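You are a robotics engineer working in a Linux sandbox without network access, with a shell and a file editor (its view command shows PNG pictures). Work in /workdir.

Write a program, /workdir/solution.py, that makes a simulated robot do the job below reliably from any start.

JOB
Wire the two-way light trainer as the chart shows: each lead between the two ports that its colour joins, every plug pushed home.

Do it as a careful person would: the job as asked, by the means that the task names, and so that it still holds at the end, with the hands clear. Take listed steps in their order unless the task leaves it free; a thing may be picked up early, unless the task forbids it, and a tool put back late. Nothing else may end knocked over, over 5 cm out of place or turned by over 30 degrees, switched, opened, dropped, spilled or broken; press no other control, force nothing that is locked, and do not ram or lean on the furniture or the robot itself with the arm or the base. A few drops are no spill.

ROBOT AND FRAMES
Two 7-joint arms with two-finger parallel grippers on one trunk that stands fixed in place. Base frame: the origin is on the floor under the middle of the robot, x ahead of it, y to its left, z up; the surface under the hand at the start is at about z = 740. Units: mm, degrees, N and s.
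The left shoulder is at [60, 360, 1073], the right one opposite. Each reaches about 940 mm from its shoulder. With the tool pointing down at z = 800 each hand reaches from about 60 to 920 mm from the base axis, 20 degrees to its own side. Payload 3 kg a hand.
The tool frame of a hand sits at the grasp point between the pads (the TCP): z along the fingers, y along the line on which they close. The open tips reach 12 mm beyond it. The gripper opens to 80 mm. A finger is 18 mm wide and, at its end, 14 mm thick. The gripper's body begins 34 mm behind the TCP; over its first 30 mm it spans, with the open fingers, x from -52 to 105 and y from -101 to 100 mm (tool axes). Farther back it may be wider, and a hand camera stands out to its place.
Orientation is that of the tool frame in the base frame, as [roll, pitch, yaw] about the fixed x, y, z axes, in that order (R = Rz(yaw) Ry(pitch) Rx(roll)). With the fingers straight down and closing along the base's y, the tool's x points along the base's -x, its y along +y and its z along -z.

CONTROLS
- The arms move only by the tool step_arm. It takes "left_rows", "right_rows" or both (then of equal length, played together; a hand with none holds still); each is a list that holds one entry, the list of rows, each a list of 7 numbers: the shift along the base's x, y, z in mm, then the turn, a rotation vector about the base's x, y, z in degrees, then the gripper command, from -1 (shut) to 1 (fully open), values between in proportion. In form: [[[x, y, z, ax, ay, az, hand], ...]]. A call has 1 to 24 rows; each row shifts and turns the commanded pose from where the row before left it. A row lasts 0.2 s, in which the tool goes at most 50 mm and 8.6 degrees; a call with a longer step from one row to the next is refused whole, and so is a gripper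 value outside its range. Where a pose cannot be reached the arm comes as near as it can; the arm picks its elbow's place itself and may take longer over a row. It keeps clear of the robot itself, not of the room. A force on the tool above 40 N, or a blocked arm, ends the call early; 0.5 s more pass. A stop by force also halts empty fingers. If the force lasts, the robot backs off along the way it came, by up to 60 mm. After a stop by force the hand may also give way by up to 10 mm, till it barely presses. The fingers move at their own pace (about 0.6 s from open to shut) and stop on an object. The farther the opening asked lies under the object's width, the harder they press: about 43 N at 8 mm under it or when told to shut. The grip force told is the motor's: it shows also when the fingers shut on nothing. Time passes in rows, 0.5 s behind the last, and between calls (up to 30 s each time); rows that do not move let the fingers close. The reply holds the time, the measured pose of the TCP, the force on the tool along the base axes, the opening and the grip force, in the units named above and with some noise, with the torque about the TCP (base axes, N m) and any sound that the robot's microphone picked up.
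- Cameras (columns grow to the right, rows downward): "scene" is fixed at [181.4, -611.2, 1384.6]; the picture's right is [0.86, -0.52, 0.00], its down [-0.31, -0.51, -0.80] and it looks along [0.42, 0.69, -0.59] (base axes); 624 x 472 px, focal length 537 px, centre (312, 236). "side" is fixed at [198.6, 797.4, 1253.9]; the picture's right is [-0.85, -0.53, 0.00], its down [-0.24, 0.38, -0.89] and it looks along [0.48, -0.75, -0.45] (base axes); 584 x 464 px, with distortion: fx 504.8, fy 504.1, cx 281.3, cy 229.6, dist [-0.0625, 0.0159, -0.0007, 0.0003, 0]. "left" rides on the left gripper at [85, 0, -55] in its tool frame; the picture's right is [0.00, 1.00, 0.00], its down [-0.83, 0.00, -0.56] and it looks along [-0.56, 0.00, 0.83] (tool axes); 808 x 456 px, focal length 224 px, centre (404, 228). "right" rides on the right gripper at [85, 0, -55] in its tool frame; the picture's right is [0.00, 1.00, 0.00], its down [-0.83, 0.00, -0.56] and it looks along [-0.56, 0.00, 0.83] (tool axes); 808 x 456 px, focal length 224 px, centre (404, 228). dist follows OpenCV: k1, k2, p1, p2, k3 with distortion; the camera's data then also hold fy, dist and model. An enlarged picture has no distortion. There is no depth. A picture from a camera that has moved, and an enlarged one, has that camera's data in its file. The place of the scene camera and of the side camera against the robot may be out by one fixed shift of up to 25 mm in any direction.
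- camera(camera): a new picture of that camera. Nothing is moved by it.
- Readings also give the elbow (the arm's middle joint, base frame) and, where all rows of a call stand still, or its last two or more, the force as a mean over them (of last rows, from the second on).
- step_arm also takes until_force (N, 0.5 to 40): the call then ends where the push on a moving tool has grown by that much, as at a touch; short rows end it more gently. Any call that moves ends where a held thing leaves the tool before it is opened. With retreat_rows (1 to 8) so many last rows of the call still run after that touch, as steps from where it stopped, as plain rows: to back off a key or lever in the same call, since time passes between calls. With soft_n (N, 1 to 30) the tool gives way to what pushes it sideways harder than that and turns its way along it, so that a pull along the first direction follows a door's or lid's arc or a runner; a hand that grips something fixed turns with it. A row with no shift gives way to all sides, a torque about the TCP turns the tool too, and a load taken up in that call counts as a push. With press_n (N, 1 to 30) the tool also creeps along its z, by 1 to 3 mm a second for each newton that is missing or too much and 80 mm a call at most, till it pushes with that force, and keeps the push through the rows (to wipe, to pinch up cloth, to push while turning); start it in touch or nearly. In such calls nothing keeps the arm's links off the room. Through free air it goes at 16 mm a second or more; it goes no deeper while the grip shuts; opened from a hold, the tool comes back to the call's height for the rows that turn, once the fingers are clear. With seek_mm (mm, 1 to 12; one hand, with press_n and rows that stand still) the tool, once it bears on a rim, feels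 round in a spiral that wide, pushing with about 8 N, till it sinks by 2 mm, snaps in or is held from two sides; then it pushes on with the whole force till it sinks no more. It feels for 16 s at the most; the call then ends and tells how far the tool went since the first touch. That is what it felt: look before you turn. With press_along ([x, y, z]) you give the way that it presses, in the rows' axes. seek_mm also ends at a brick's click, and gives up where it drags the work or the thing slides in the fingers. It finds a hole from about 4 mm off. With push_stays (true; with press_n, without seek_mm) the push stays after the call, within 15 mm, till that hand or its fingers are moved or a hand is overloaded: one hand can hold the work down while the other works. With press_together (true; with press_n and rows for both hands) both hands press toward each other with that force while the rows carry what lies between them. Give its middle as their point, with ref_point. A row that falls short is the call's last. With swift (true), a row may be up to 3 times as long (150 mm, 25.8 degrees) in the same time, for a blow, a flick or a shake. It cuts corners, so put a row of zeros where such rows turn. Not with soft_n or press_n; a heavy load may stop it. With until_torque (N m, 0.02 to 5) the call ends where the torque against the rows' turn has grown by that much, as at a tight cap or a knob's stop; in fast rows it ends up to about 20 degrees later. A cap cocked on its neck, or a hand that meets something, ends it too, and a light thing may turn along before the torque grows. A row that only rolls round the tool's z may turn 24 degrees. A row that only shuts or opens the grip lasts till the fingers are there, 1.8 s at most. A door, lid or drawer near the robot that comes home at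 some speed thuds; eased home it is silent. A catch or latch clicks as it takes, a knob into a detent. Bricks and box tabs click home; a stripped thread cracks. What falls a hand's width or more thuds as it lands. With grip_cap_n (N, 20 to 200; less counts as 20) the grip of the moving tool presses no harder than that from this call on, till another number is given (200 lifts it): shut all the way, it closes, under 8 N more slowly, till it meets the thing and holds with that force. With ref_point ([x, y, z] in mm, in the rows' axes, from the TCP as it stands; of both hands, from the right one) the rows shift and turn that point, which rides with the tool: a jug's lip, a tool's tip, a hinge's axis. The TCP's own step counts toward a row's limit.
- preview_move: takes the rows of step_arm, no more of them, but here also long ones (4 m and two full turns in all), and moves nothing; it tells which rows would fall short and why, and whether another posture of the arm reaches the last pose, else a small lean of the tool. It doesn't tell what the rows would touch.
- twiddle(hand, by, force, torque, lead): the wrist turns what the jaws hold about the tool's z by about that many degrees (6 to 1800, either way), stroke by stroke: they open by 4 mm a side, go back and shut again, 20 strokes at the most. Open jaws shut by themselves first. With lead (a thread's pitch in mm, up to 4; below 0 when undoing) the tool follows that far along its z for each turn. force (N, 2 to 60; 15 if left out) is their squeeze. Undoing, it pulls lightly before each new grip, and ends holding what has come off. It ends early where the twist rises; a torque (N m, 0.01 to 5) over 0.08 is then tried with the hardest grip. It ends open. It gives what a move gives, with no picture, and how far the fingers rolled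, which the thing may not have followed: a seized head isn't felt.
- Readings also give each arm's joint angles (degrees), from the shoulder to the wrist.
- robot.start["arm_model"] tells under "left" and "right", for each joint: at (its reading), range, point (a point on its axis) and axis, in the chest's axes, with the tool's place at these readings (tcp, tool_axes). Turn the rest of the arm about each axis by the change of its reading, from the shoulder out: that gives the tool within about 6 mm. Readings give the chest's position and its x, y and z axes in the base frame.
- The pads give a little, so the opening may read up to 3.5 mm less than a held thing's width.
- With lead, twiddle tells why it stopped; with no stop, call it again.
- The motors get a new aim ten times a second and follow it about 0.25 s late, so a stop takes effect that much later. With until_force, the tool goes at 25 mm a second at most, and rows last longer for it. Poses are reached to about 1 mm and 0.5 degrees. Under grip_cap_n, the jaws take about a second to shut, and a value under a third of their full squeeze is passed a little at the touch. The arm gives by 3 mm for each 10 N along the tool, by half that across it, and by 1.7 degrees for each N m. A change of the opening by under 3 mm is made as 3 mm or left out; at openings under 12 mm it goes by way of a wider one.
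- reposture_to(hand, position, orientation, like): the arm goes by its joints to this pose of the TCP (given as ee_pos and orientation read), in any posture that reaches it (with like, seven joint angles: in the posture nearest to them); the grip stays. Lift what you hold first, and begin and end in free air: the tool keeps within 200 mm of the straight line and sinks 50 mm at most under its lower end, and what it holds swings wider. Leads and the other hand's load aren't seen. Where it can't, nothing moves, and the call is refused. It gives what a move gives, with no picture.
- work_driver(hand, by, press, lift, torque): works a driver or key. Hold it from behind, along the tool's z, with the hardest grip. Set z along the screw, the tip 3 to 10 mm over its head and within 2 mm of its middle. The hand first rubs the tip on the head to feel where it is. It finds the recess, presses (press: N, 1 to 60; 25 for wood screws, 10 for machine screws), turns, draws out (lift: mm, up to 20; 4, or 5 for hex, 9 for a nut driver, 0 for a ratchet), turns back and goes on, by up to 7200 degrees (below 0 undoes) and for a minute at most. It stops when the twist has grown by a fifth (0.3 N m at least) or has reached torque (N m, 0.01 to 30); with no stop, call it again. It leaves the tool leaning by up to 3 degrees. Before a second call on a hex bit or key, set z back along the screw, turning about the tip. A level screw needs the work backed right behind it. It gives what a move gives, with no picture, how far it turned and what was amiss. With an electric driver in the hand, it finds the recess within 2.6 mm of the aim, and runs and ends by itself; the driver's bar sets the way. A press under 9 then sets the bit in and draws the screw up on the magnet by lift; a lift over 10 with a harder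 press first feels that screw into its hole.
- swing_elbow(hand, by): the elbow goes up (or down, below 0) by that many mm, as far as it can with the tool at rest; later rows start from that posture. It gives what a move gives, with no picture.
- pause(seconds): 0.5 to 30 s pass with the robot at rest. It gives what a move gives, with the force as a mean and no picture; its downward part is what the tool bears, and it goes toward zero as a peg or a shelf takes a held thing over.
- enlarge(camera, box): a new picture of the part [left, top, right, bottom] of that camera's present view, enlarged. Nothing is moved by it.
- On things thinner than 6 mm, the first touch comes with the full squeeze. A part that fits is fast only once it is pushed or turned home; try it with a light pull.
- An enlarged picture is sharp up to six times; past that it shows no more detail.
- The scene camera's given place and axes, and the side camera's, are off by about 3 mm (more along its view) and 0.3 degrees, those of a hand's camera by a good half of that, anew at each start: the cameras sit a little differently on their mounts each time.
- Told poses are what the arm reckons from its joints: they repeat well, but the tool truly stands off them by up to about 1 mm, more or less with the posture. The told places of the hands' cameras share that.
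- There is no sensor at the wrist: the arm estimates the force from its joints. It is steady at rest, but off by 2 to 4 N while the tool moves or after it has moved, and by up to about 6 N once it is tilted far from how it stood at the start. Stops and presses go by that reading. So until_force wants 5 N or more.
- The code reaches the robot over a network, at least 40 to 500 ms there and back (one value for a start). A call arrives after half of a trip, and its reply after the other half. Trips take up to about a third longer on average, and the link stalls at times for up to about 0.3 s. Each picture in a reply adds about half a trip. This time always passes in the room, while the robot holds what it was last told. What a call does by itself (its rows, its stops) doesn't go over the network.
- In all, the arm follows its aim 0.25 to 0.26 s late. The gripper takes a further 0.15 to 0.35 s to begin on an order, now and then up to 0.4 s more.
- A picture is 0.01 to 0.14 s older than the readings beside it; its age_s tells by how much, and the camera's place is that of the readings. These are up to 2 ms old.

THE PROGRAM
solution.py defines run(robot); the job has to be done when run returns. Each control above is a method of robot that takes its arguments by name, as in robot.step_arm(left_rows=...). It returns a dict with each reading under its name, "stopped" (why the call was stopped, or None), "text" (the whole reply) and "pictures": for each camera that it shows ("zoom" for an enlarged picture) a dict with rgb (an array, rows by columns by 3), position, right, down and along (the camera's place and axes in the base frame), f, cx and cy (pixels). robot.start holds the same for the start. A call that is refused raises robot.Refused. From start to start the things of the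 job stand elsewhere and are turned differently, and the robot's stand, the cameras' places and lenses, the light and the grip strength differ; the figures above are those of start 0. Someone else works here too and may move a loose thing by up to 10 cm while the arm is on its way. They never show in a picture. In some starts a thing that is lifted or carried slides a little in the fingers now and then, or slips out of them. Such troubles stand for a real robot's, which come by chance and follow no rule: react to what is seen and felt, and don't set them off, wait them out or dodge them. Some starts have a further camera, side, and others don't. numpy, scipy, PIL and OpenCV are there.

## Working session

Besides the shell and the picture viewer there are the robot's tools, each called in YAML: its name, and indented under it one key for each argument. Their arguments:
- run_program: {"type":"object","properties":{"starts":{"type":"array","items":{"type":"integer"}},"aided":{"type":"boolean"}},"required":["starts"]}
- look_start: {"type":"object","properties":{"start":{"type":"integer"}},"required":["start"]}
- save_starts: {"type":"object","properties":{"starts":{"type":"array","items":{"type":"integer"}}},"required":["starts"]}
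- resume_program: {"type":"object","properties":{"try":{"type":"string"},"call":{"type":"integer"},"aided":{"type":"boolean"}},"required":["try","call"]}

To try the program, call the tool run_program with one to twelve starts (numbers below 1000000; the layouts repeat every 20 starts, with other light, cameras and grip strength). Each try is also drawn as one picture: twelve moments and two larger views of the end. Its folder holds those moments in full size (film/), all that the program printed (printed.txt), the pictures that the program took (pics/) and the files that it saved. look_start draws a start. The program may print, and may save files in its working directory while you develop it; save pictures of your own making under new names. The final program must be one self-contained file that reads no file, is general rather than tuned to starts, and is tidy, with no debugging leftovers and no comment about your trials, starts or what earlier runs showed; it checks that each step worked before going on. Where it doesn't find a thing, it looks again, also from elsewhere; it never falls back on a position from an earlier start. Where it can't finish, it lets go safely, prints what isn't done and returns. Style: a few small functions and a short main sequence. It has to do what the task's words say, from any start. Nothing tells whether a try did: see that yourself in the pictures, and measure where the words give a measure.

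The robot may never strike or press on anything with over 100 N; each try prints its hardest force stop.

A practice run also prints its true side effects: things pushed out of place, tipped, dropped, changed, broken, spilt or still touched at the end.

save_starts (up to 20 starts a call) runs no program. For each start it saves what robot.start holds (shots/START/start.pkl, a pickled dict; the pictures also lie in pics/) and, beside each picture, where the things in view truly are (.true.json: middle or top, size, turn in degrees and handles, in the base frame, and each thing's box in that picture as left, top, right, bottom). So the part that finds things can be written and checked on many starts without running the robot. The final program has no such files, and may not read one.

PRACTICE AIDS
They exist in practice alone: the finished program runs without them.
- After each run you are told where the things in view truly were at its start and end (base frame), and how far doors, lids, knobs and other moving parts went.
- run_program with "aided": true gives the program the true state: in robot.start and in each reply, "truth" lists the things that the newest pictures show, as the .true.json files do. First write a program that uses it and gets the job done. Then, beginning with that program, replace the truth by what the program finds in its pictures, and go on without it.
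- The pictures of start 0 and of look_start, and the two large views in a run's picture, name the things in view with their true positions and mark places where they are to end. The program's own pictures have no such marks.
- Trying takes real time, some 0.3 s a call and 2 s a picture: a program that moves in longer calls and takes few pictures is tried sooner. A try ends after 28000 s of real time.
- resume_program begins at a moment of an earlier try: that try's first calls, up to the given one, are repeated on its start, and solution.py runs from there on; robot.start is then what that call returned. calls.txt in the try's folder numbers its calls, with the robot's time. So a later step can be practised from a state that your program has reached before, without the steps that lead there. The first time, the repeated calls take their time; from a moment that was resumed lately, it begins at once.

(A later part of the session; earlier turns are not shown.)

```bash
cd /workdir && wc -l src/*.py dev/*.py && cat src/a_base.py
```

```text
  249 src/a_base.py
  162 src/b_find.py
  128 src/c_plug.py
  198 src/d_plan.py
   91 src/e_survey.py
  195 src/f_act.py
   19 dev/e1.py
   16 dev/e2.py
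   18 dev/e3.py
   24 dev/e4.py
   18 dev/e5.py
   21 dev/e6.py
    6 dev/e7.py
   24 dev/e8.py
   28 dev/e9.py
   15 dev/geo.py
   26 dev/held.py
   66 dev/lib0.py
   18 dev/mont.py
   21 dev/off.py
   22 dev/order.py
   28 dev/plan_test.py
   38 dev/rec.py
   11 dev/show.py
   31 dev/summ.py
   14 dev/viz.py
    8 dev/watch.py
   21 dev/why.py
 1516 total
"""Wires the two-way light trainer as its chart shows.

A lead is walked from its rack to its ports one plug at a time, so that its other plug always
stands in a hole.  Everything is measured with the hand cameras.
"""
import functools
import heapq
import itertools
from collections import namedtuple

import cv2
import numpy as np
from scipy import ndimage
from scipy.optimize import least_squares, linear_sum_assignment
from scipy.spatial import cKDTree
from scipy.spatial.transform import Rotation as Rot

UP = np.array([0.0, 0.0, 1.0])
TABLE_Z = 740.0

# The trainer: its ports in its own frame (x away from the robot, y to the left).
PORT_NAMES = ['SUPPLY L', 'SUPPLY N', 'SUPPLY E', 'LAMP N', 'LAMP E', 'LAMP L', 'UPSTAIRS L1',
              'UPSTAIRS L2', 'UPSTAIRS COM', 'FUSE IN', 'FUSE OUT', 'METER IN', 'METER OUT',
              'DOWNSTAIRS L1', 'DOWNSTAIRS L2', 'DOWNSTAIRS COM']
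PORTS = np.array([(55, y) for y in (148, 112, 76, 36, 0, -36, -76, -112, -148)]
                 + [(-55, y) for y in (132, 92, 20, -20, -76, -112, -148)], float)
PORT_RADIUS = 7.5
PANEL_HEIGHT = 40.0

# A rack: its top and its holes in its own frame.
RACK_SIZE = np.array([305.0, 170.0])
RACK_HOLES = np.array([(x, y) for x in (-127.5, -42.5, 42.5, 127.5) for y in (-65, 65)])
RACK_HEIGHT = 22.0

# The chart: an A3 sheet that leans back and shows the ports as dots.
CHART_SCALE = 1.135
CHART_HALF_WIDTH = 210.0

# The hand, in its own frame.
FREE_SIGHT = np.array([-0.35, 0.0, 0.94])
WRIST_ANGLES = np.arange(-195.0, 106.0, 12.0)
MAX_STRETCH = 712.0
TRAVEL_Z = 985.0


class Trouble(Exception):
    """A step did not work."""


def unit(v):
    return v / np.linalg.norm(v, axis=-1, keepdims=True)


def turn2(angle):
    return np.array([[np.cos(angle), -np.sin(angle)], [np.sin(angle), np.cos(angle)]])


def wrap(degrees):
    return (degrees + 180) % 360 - 180


def bearing(v):
    return np.degrees(np.arctan2(v[..., 1], v[..., 0]))


def at_height(xy, z):
    xy = np.asarray(xy, float)[..., :2]
    return np.concatenate([xy, np.full(xy.shape[:-1] + (1,), float(z))], axis=-1)


def heading(yaw):
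    yaw = np.radians(yaw)
    return np.stack([np.cos(yaw), np.sin(yaw), 0 * yaw], axis=-1)


def tool_axes(yaw, lean):
    """A hand's axes as rows: fingers down, the camera looking towards `yaw`, its side raised by `lean`."""
    yaw, lean = np.broadcast_arrays(yaw, np.radians(lean))
    back, cos, sin = -heading(yaw), np.cos(lean)[..., None], np.sin(lean)[..., None]
    return np.stack([cos * back + sin * UP, heading(yaw + 90), sin * back - cos * UP], axis=-2)


def attitude(yaw, lean=0.0):
    return Rot.from_matrix(tool_axes(yaw, lean).T)


def lattice(*ranges):
    """All combinations of values from (half width, step) ranges round zero."""
    axes = [np.arange(-round(half / step), round(half / step) + 1) * step for half, step in ranges]
    return np.stack(np.meshgrid(*axes, indexing='ij'), axis=-1).reshape(-1, len(axes))


def placed(points, pose):
    """Points of a level thing in the base frame, for its pose: x, y, z of its top and its turn."""
    return at_height(points @ turn2(pose[3]).T + pose[:2], pose[2])


def tint(rgb, white):
    """A colour as three numbers that change little with the light."""
    red, green, blue = np.moveaxis(np.log(150 * rgb / white + 4), -1, 0)
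    return np.stack([red - green, green - blue, 0.6 * np.maximum.reduce([red, green, blue])], axis=-1)


class View:
    """A picture with its camera's place in the base frame."""

    def __init__(self, picture, mount=np.zeros(6), pixels=True):
        self.picture = picture
        self.rgb = np.asarray(picture['rgb'], np.float32) if pixels else None
        told = np.array([picture['right'], picture['down'], picture['along']], float)
        self.axes = Rot.from_rotvec(mount[3:], degrees=True).as_matrix() @ told
        self.origin = np.asarray(picture['position'], float) + mount[:3] @ told
        self.f = picture['f']
        self.centre = np.array([picture['cx'], picture['cy']], float)

    def project(self, points):
        v = (np.asarray(points, float) - self.origin) @ self.axes.T
        return self.centre + self.f * v[..., :2] / np.maximum(v[..., 2:], 1e-3)

    def rays(self, pixels):
        v = (np.asarray(pixels, float) - self.centre) / self.f
        return unit(v @ self.axes[:2] + self.axes[2])

    def on_level(self, pixels, z):
        rays = self.rays(pixels)
        return self.origin + rays * (z - self.origin[2]) / rays[..., 2:]

    def read(self, pixels, image=None):
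        """Interpolated picture values; NaN outside the picture."""
        image = self.rgb if image is None else image
        flat = np.clip(np.reshape(pixels, (-1, 2)) - 0.5, -9, 9999).astype(np.float32)
        count = len(flat)
        grid = np.pad(flat, ((0, -count % 256), (0, 0))).reshape(-1, 256, 2)
        values = cv2.remap(image, grid, None, cv2.INTER_LINEAR, borderValue=(np.nan,) * 4)
        return values.reshape(grid.shape[0] * 256, -1)[:count].reshape(
            np.shape(pixels)[:-1] + image.shape[2:])

    def sample(self, points, image=None):
        return self.read(self.project(points), image)

    def from_above(self, low, high, z, step=1.0):
        """The level z as a map: index [i, j] lies at low + step * (i, j)."""
        grid = np.mgrid[low[0]:high[0]:step, low[1]:high[1]:step].transpose(1, 2, 0)
        return self.sample(at_height(grid, z))


class Hand:
    """One arm with its gripper and camera."""

    def __init__(self, robot, name):
        self.robot, self.name = robot, name
        self.side = 1 if name == 'left' else -1
        self.shoulder = np.add(robot.start['arm_model'][name]['point'][0], robot.start['chest position'])
        self.mount = np.zeros(6)
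        self.white = np.ones(3)
        self.opening = 80.0
        self.heard = ''
        self.take(robot.start)
        self.eye = View(robot.start['pictures'][name])  # the camera in the hand's own frame
        self.eye.origin = self.rot.inv().apply(self.eye.origin - self.pos)
        self.eye.axes = self.rot.inv().apply(self.eye.axes)

    def take(self, reply):
        self.reply = reply
        self.heard += reply.get('heard') or ''
        self.pos = np.array(reply[self.name + '_ee_pos'], float)
        self.rot = Rot.from_euler('xyz', reply[self.name + '_orientation'], degrees=True)
        self.force = np.array(reply[self.name + '_contact_force'], float)
        self.width = reply[self.name + '_grip_width']

    def yaw_for(self, pos, wrist):
        """The yaw at `pos` for that angle of the last joint."""
        return bearing(pos - self.shoulder) + self.side * wrist

    @property
    def yaw(self):
        """The present yaw, counted so that the wrist can turn straight on to any other."""
        middle = self.yaw_for(self.pos, np.mean(WRIST_ANGLES))
        return middle + wrap(bearing(self.rot.apply([0, 1, 0])) - 90 - middle)

    @property
    def lean(self):
        return np.degrees(np.arcsin(self.rot.apply([1, 0, 0])[2]))

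    def stretch(self, pos, pointing):
        """How far the wrist is from the shoulder with the fingers there, pointing that way."""
        arm = pos - 210 * pointing - self.shoulder
        along = (arm * pointing).sum(axis=-1)
        return np.hypot(along, np.linalg.norm(arm - along[..., None] * pointing, axis=-1) - 88)

    def within_reach(self, pos, rot):
        """That pose, drawn in towards the shoulder if the arm would not reach it."""
        excess = max(self.stretch(pos, rot.apply(UP)) - MAX_STRETCH, 0)
        return pos - 1.1 * excess * unit(at_height(pos - self.shoulder, 0)), rot

    def play(self, steps, **options):
        """Plays rows of shift and turn; False if the arm was stopped on the way."""
        rows = [[float(v) for v in step] + [self.opening / 40 - 1] for step in steps]
        for first in range(0, len(rows), 24):
            self.take(self.robot.step_arm(**{self.name + '_rows': [rows[first:first + 24]]}, **options))
            if self.reply['stopped']:
                return False
        return True

    def follow(self, poses, stride=40.0, **options):
        steps, pos, rot = [], self.pos, self.rot
        for next_pos, next_rot in poses:
            step = np.r_[next_pos - pos, (next_rot * rot.inv()).as_rotvec(degrees=True)]
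            count = int(max(np.linalg.norm(step[:3]) / stride, np.linalg.norm(step[3:]) / 8.4)) + 1
            steps += [step / count] * count
            pos, rot = np.asarray(next_pos, float), next_rot
        return self.play(steps, **options)

    def go(self, pos, rot=None, **options):
        return self.follow([(pos, self.rot if rot is None else rot)], **options)

    def travel(self, pos, yaw, lean=0.0):
        """Goes to a pose over the leads: up, across and down.  False if it did not get there."""
        first = np.r_[self.pos[:2], max(self.pos[2], TRAVEL_Z), self.yaw, self.lean]
        last = np.r_[pos[:2], max(pos[2], TRAVEL_Z), yaw, lean]
        count = int(max(np.linalg.norm((last - first)[:3]) / 45, np.linalg.norm((last - first)[3:]) / 8.2)) + 1
        poses = [(q[:3], attitude(*q[3:])) for q in np.linspace(first, last, count + 1)] + [(pos, attitude(yaw, lean))]
        self.follow([self.within_reach(*pose) for pose in poses], stride=46)
        return self.is_at(*poses[-1])

    def is_at(self, pos, rot):
        return np.linalg.norm(self.pos - pos) < 12 and (self.rot * rot.inv()).magnitude() < 0.05

    def grip(self, opening):
        self.opening = opening
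        self.play([np.zeros(6)])

    def box_round(self, target, height):
        """The part of the camera's picture that shows `height` mm at `target`."""
        spot = self.rot.inv().apply(target - self.pos)
        size = np.array(self.eye.rgb.shape[1::-1])
        part = size * min(1.0, self.eye.f * height / np.linalg.norm(spot - self.eye.origin) / size[1])
        corner = np.clip(self.eye.project(spot) - part / 2, 0, size - part)
        return [int(v) for v in (*corner, *(corner + part))]

    def look(self, box=None):
        reply = self.robot.camera(camera=self.name) if box is None else self.robot.enlarge(camera=self.name, box=box)
        self.heard += reply.get('heard') or ''
        return View(reply['pictures'][self.name if box is None else 'zoom'], self.mount)

    def look_from(self, target, yaw, lean, distance, height):
        """Brings `target` into the part of the picture that the fingers leave free, and looks."""
        self.travel(target - attitude(yaw, lean).apply(self.eye.origin + distance * FREE_SIGHT), yaw, lean)
        return self.look(self.box_round(target, height))
```

```bash
cd /workdir && cat src/f_act.py && cat src/d_plan.py
```

```text
# ---------------------------------------------------------------- moving a plug

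class HeldPlug:
    """A plug between a hand's fingers.  Its tip and axis are given in the base frame and ride with the hand."""

    def __init__(self, hand, tip, axis):
        self.hand = hand
        self.set(tip, axis)

    def set(self, tip, axis):
        self._tip, self._axis = self.hand.rot.inv().apply([tip - self.hand.pos, axis])
        self._axis = unit(self._axis * [1, 0, 1])

    @property
    def tip(self):
        return self.hand.pos + self.hand.rot.apply(self._tip)

    @property
    def axis(self):
        return self.hand.rot.apply(self._axis)

    def bring(self, place, **options):
        """Brings the tip to `place`, with the plug upright."""
        if not 8 < self.hand.width < 14:
            raise Trouble('the plug is no longer between the fingers')
        rot = Rot.align_vectors([UP], [self.axis])[0] * self.hand.rot
        return self.hand.go(place - rot.apply(self._tip), rot, **options)

    def fit(self, views):
        return HeldPlugFit(views, self.tip + PIN * self.axis, self.axis, self.hand.rot.apply([0, 1, 0]))

    def adopt(self, fit):
        foot, axis = fit.pose(fit.best)
        self.set(foot - PIN * axis, axis)

    def touches(self, z):
        """Corrects its distance from the camera, knowing that the tip rests on the level z."""
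        sight = self.tip - self.hand.pos - self.hand.rot.apply(self.hand.eye.origin)
        self.set(self.tip + sight * (z - self.tip[2]) / sight[2], self.axis)


def pick(bench, move):
    """Grips the plug and draws it out."""
    hand, foot = move.hand, bench.holes[move.source]
    back = -heading(move.pick_yaw)
    hand.opening = 26.0
    dtag('pre')
    if not hand.travel(foot + GRIP_HEIGHT * UP + RUN_UP * (back + 0.75 * UP), move.pick_yaw, move.lean):
        raise Trouble('the hand did not get to the plug')
    seen, axis, quality = find_standing_plug(hand.look(hand.box_round(foot + 15 * UP, 70)), foot)
    dlog('stand', seen - foot, np.degrees(axis[:2]), quality)
    seen = foot if move.source < len(PORTS) else (seen + foot) / 2
    grasp = seen + GRIP_HEIGHT * UP
    dtag('grasp')
    hand.follow([(grasp + 20 * UP + 10 * back, hand.rot), (grasp + 10 * UP, hand.rot), (grasp, hand.rot)], stride=12)
    hand.grip(0)
    dlog('grip', hand.width, hand.force)
    if not 8 < hand.width < 14:
        raise Trouble('the plug was not gripped')
    plug = HeldPlug(hand, seen - PIN * UP, UP)
    dtag('pull')
    if not hand.go(hand.pos + (PIN + 14) * UP, stride=5):
        raise Trouble('the plug did not come out')
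    dlog('pulled', hand.width, hand.force, hand.reply['text'].count('heard'))
    return plug


def carry(bench, move):
    hand, holes = move.hand, bench.holes
    count = int(max(abs(move.place_yaw - move.pick_yaw) / 6.4, abs(move.swing) / 10, 12)) + 2
    points, turned = route(holes[move.source], holes[move.target], holes[move.anchor], move.swing, count)
    yaws = move.pick_yaw + turned * (move.place_yaw - move.pick_yaw)
    dtag('carry')
    if not hand.follow([hand.within_reach(point + GRIP_HEIGHT * UP, attitude(yaw, move.lean))
                        for point, yaw in zip(points, yaws)]):
        raise Trouble('the hand was stopped on its way: %s' % hand.reply['stopped'])
    dlog('carried', hand.width, hand.force)


def aim(plug, port):
    """Measures the held plug and the port in two pictures from different heights; gives the port's place."""
    hand, told = plug.hand, port
    for _ in range(5):
        plug.bring(port + 18 * UP, stride=15)
        dtag('first')
        box = hand.box_round(port + 39 * UP, 70)
        first = hand.look(box)
        fit = plug.fit([first])
        quality = fit.barrel(11)
        if fit.slid:
            dlog('note', 'slid', fit.best, float(fit.slide), quality)
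            plug.adopt(fit)
            continue
        pixel = measure_port(first, port)
        if pixel is not None:
            port = first.on_level(pixel, port[2])
        plug.bring(port + 5 * UP + 1.5 * hand.rot.apply([1, 0, 0]), stride=15)
        dtag('second')
        fit = plug.fit([first, hand.look(box)])
        barrel = fit.barrel(9)
        pin = fit.pin(unit(plug.tip + (PIN + GRIP_HEIGHT) * plug.axis - fit.pose(fit.best)[0]))
        before = plug.tip
        plug.adopt(fit)
        dlog('aim', pixel is not None, port - told, 'q', fit.best, float(fit.slide), barrel, pin, 'tip', plug._tip, np.degrees(np.arcsin(plug._axis[0])))
        if np.linalg.norm(plug.tip - before) < 3 and abs(fit.best[3]) < 4:
            break
    return port


def push_home(plug, port):
    """Pushes the entered plug till it snaps in; where it binds, the hand circles a little while it presses."""
    hand = plug.hand
    hand.heard = hand.heard.replace('snap', '')
    dtag('push')
    hand.go(hand.pos - (PIN + 10 + plug.tip[2] - port[2]) * UP, stride=2.5, until_force=26)
    dlog('push', port[2] - plug.tip[2], bool(hand.reply['stopped']), hand.force, 'snap' in hand.heard)
    for radius, force in ((3.0, 24), (4.0, 26), (5.0, 30)):
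        if 'snap' in hand.heard or plug.tip[2] > port[2] - 7:
            break
        dtag('wiggle')
        spots = radius * heading(np.arange(16) * 30.0) * np.r_[0, 0.5, [1] * 12, 0.5, 0][:, None]
        steps = np.c_[np.diff(spots, axis=0), np.zeros((15, 3))]
        hand.play(np.r_[np.zeros((4, 6)), steps], press_n=force, press_along=[0, 0, -1])
        dlog('push', port[2] - plug.tip[2], bool(hand.reply['stopped']), hand.force, 'snap' in hand.heard)
    return 'snap' in hand.heard


def insert(plug, port):
    hand = plug.hand
    for _ in range(5):
        port = aim(plug, port)
        dtag('enter')
        for _ in range(3):
            plug.bring(port + 3 * UP)
            if np.linalg.norm((plug.tip - port)[:2]) < 0.5:
                break
        plug.bring(port - 7 * UP, stride=2.5, until_force=13)
        depth = port[2] - plug.tip[2]
        dlog('enter', depth, (plug.tip - port)[:2], hand.force)
        if depth > 3 and push_home(plug, port):
            return
        dtag('miss'); hand.look(hand.box_round(port + 20 * UP, 66))
        if not -1.2 < port[2] - plug.tip[2] < 2 and plug.tip[2] > port[2] - 7:
            plug.touches(port[2])
        hand.go(hand.pos + (port[2] + 10 - plug.tip[2]) * UP, stride=6)
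    raise Trouble('the plug did not go in')


def withdraw(hand):
    """Lets go and rises clear of the leads, feeling for any that has caught on a finger or the camera."""
    def glide(*points):
        return hand.follow([hand.within_reach(point, hand.rot) for point in points], stride=10, until_force=7)

    dtag('release')
    hand.grip(24.0)
    back, left, low = -heading(hand.yaw), heading(hand.yaw + 90), hand.pos + 34 * UP
    behind = low + RUN_UP * back
    if glide(low - 10 * UP, low + 10 * back, behind, at_height(behind, TRAVEL_Z)):
        return
    escapes = [-55 * back, 60 * left, -60 * left, 70 * back]
    for shift in 2 * (escapes if hand.pos[2] < low[2] + 30 else escapes[::-1]):
        dlog('note', 'caught', hand.pos - low, hand.force); dtag('caught'); hand.look()
        hand.opening = 60.0
        hand.go(at_height(hand.pos, low[2]), stride=10)
        glide(low + shift)
        if glide(at_height(hand.pos, TRAVEL_Z)):
            return
    raise Trouble('a lead hangs on the hand')


def move_plug(bench, lead, move):
    dlog('MOVE', lead.name, move.hand.name, np.array(move[1:4]), np.array(move[4:]).round())
    plug = pick(bench, move)
    carry(bench, move)
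    insert(plug, bench.holes[move.target])
    lead.holes, lead.twist = {move.anchor, move.target}, move.twist
    withdraw(move.hand)
    dtag('after'); move.hand.look()


def run(robot):
    hands = [Hand(robot, 'left'), Hand(robot, 'right')]
    bench = survey(robot, hands)
    busy = None
    for lead in best_order(bench, hands):
        for move in Planner(bench, hands, lead).walk()[1]:
            if busy not in (None, move.hand):
                park(busy)
            busy = move.hand
            move_plug(bench, lead, move)
    park(busy)
    dtag('end'); hands[0].look_from(bench.trainer[:3], 0, 5, 330, 300); park(hands[0])
    print('done')


# ---------------------------------------------------------------- planning a lead's walk

LEANS = np.array([4.0, 11.0, 18.0, 24.0, -4.0, -11.0])
LEAN_COSTS = np.array([0.0, 0.3, 1.0, 3.0, 0.3, 0.9])
NOSE = np.array([115.0, 0.0, -62.0])  # the camera's outer end, over which an arch can hook
HULL = np.array([(-52, y, -34) for y in (-50, 50)] + [(x, y, -34) for x in (-35, 35) for y in (-101, 101)]
                + [(108, y, z) for y in (-28, 28) for z in (-34, -75)], float)
RUN_UP = 40.0     # a standing plug is approached from this far behind, and left that way
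MAX_SPAN = 196.0  # the farthest that a lead's plugs may stand apart
NO_WAY = 200.0    # the cost of a lead that cannot be brought to its ports
SUPPLY = {port for port, name in enumerate(PORT_NAMES) if name.startswith('SUPPLY')}

Move = namedtuple('Move', 'hand source target anchor pick_yaw place_yaw lean swing twist')


class Lead:
    """The two ports that a lead is to join, and the holes that its plugs are in."""

    def __init__(self, ports, holes, colour):
        self.ports, self.holes, self.colour = set(ports), set(holes), colour
        self.name = ' - '.join(PORT_NAMES[port] for port in ports)
        self.twist = 0.0


class Bench:
    """What is known of the work.  Its holes are the trainer's ports, then those of the racks."""

    def __init__(self, trainer, racks, chart, leads):
        self.trainer, self.racks, self.chart, self.leads = trainer, racks, chart, leads
        self.failures = []  # hand, hole and yaw of each stance that did not work

    @property
    def holes(self):
        return np.concatenate([placed(PORTS, self.trainer)] + [placed(RACK_HOLES, rack) for rack in self.racks])


def strain(value, easy, limit):
    """A cost that is 0 up to `easy`, 1 at `limit`, and steep beyond it."""
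    part = np.maximum((value - easy) / (limit - easy), 0)
    return part ** 2 + 100 * np.maximum(part - 1, 0)


def ramp(value, none, full):
    return np.clip((value - none) / (full - none), 0, 1)


def arch(ends):
    """Points along a lead that stands between two holes."""
    part = np.linspace(0.08, 0.92, 9)[:, None]
    rise = 0.88 * np.sqrt(max(112 ** 2 - ((ends[1] - ends[0]) ** 2).sum() / 4, 0))
    return ends[0] + part * (ends[1] - ends[0]) + (47 + 2 * rise * np.sqrt(part * (1 - part))) * UP


def route(start, goal, anchor, swing, count):
    """Places of a plug's foot on its way round the other plug, as high as the lead allows."""
    first, last = (np.linalg.norm((end - anchor)[:2]) for end in (start, goal))
    middle = np.interp(abs(swing), [40, 110], [min(first, last), 62])
    time = np.linspace(0, 1, count)
    turned = np.interp(time, [0.1, 0.9], [0, 1])
    radius = np.interp(time, [0, 0.35, 0.65, 1], [first, middle, middle, last])
    points = anchor + radius[:, None] * heading(bearing(start - anchor) + swing * turned)
    slack = np.sqrt(np.maximum(170 ** 2 - radius ** 2, 0))
    least = np.interp(time, [0, 0.2, 1], [start[2], goal[2], goal[2]]) + PIN + 14
    points[:, 2] = np.maximum(anchor[2] + np.minimum(slack, 95), least)
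    return points, turned


class Planner:
    """Weighs the ways to move one lead among the others; those `earlier` are taken to be in their ports."""

    def __init__(self, bench, hands, lead, earlier=()):
        self.bench, self.hands, self.lead, self.holes = bench, hands, lead, bench.holes
        others = [sorted(other.ports if other in earlier else other.holes) for other in bench.leads if other is not lead]
        self.free = set(range(len(PORTS))).difference(*others)
        self.plugs = self.holes[sum(others, [])]
        self.arches = np.array([arch(self.holes[pair]) for pair in others if len(pair) == 2])
        self.chart_axes = Rot.from_euler('ZYX', bench.chart[3:], degrees=True).as_matrix()
        self.stances = {}

    def gaps_to_arches(self, points):
        """How far each point of each arch lies from the points: sideways, and above them."""
        offset = self.arches - points[..., None, None, :]
        return np.hypot(offset[..., 0], offset[..., 1]), offset[..., 2]

    def pose_cost(self, hand, points, yaws, leans):
        """What the arm's reach, the chart's nearness and arches at the camera cost."""
        axes = tool_axes(yaws, leans)
        hull = (points[..., None, :] + HULL @ axes - self.bench.chart[:3]) @ self.chart_axes
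        chart_gap = np.maximum(-hull[..., 0], np.abs(hull[..., 1]) - CHART_HALF_WIDTH).min(axis=-1)
        gap, above = self.gaps_to_arches(points + NOSE @ axes)
        hooking = (ramp(gap, 65, 25) * ramp(above, -10, 20)).max(axis=-1).sum(axis=-1)
        return strain(hand.stretch(points, axes[..., 2, :]), 672, MAX_STRETCH) + strain(chart_gap, 25, 5) + 4 * hooking

    def stance(self, hand, hole):
        """The hand's possible yaws at a hole, and their costs for each lean."""
        if (hand, hole) not in self.stances:
            foot = self.holes[hole]
            yaws = hand.yaw_for(foot, WRIST_ANGLES)
            back, grasp = -heading(yaws), foot + GRIP_HEIGHT * UP
            cost = np.max([self.pose_cost(hand, grasp + part * RUN_UP * (back + 0.75 * UP), yaws, LEANS[:, None])
                           for part in (0, 0.5, 1)], axis=0)
            behind, aside = back @ (self.plugs - foot).T, np.abs(heading(yaws + 90) @ (self.plugs - foot).T)
            finger_gap = np.hypot(np.maximum(np.abs(behind) - 10, 0), np.maximum(aside - 26, 0)) - 6
            under = (behind > -58) & (behind < 114) & (aside < np.where(behind > 41, 34, 107))
            head_room = 18 + foot[2] - self.plugs[:, 2] + behind * np.tan(np.radians(LEANS))[:, None, None]
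            cost += (1.5 * strain(finger_gap, 12, 2) + strain(np.where(under, head_room, 99), 10, -2)).sum(axis=-1)
            sight_gap = self.gaps_to_arches(grasp + np.array([25, 45, 65])[:, None, None] * back)[0].min(axis=(0, -1))
            cost += 3 * ramp(self.gaps_to_arches(foot)[0].min(axis=-1), 30, 15).sum()
            cost += 1.5 * ramp(sight_gap, 35, 5).sum(axis=-1) + 0.3 * strain(np.abs(WRIST_ANGLES + 45), 125, 151)
            for failed_hand, failed_hole, yaw in self.bench.failures:
                cost += 4 * ramp(np.abs(yaws - yaw), 50, 0) * ((failed_hand, failed_hole) == (hand, hole))
            self.stances[hand, hole] = yaws, cost
        return self.stances[hand, hole]

    def stance_towards(self, hand, hole, anchor):
        """The same where the lead runs to `anchor`, and the lead's direction as each yaw counts it."""
        yaws, cost = self.stance(hand, hole)
        askew = wrap(bearing(self.holes[anchor] - self.holes[hole]) - yaws)
        return yaws, cost + 2.5 * strain(np.abs(askew), 15, 98), yaws + askew

    def route_cost(self, points):
        """What it costs to carry a plug along these points past the other leads."""
        tips = points - PIN * UP
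        gap, above = self.gaps_to_arches(tips)
        crossing = ramp(gap.min(axis=-1), 35, 5) * (0.7 + 3 * ramp(above[..., 0], 10, 30))
        offset = self.plugs - tips[:, None]
        grazing = ramp(offset[..., 2], -62, -50) * strain(np.hypot(offset[..., 0], offset[..., 1]), 28, 14)
        return crossing.max(axis=0).sum() + grazing.max()

    def move(self, hand, source, target, anchor, twist):
        """The cheapest way for this hand to take a plug from one hole to another: cost, move."""
        pick_yaws, pick_cost, pick_arch = self.stance_towards(hand, source, anchor)
        place_yaws, place_cost, place_arch = self.stance_towards(hand, target, anchor)
        swings, turns = np.round(place_arch - pick_arch[:, None], 3), place_yaws - pick_yaws[:, None]
        twists = (twist + 2 * swings - turns) * (anchor < len(PORTS))  # a plug spins freely in a rack
        ends = (pick_cost[:, :, None] + place_cost[:, None, :] + LEAN_COSTS[:, None, None]
                + 3 * strain(np.abs(twists), 60, 360) + np.abs(swings) / 400)
        best = (np.inf, None)
        for swing in np.unique(swings[ends.min(axis=0) < 40]):
            costs = np.where(swings == swing, ends, np.inf)
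            lean, pick, place = np.unravel_index(np.argsort(costs, axis=None)[:10], costs.shape)
            points, turned = route(*self.holes[[source, target, anchor]], swing, 25)
            yaws = pick_yaws[pick, None] + turns[pick, place, None] * turned[2:-2:2]
            way = self.pose_cost(hand, points[2:-2:2] + GRIP_HEIGHT * UP, yaws, LEANS[lean, None]).max(axis=1)
            costs = costs[lean, pick, place] + way + self.route_cost(points)
            k = costs.argmin()
            if costs[k] < best[0]:
                best = costs[k], Move(hand, source, target, anchor, pick_yaws[pick[k]], place_yaws[place[k]],
                                      LEANS[lean[k]], swing, twists[pick[k], place[k]])
        return best

    def walk(self):
        """The cheapest way to bring the lead to its ports, through free ports if need be: cost, moves."""
        lead, done, ticket = self.lead, set(), itertools.count()
        queue = [(0.0, next(ticket), 0.0, frozenset(lead.holes), lead.twist, [])]
        while queue:
            _, _, spent, state, twist, moves = heapq.heappop(queue)
            if state == lead.ports:
                return spent, moves
            if state in done:
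                continue
            done.add(state)
            for (source, anchor), target in itertools.product(itertools.permutations(state), self.free - state):
                span = np.linalg.norm((self.holes[target] - self.holes[anchor])[:2])
                after = frozenset((anchor, target))
                if not 60 < span < MAX_SPAN or after <= SUPPLY or after in done:
                    continue
                cost, move = min((self.move(hand, source, target, anchor, twist) for hand in self.hands),
                                 key=lambda option: option[0])
                if cost < 40:
                    cost += spent + 4 + 5 * strain(span, 155, MAX_SPAN)
                    heapq.heappush(queue, (cost + 4 * len(lead.ports - after), next(ticket), cost, after,
                                           move.twist, moves + [move]))
        return NO_WAY, []


def best_order(bench, hands):
    """The order of the leads in which they are least in each other's way."""
    @functools.lru_cache(None)
    def cost(lead, earlier):
        return Planner(bench, hands, lead, earlier).walk()[0]

    def total(order):
        return sum(cost(lead, frozenset(order[:place])) for place, lead in enumerate(order))

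    def moved(order, lead, place):
        rest = [other for other in order if other is not lead]
        return rest[:place] + [lead] + rest[place:]

    order = sorted(bench.leads, key=lambda lead: -cost(lead, frozenset()))
    while True:
        better = min((moved(order, lead, place) for lead in order for place in range(len(order))), key=total)
        if total(better) > total(order) - 0.3:
            dlog('order', total(order))
            return order
        order = better
```

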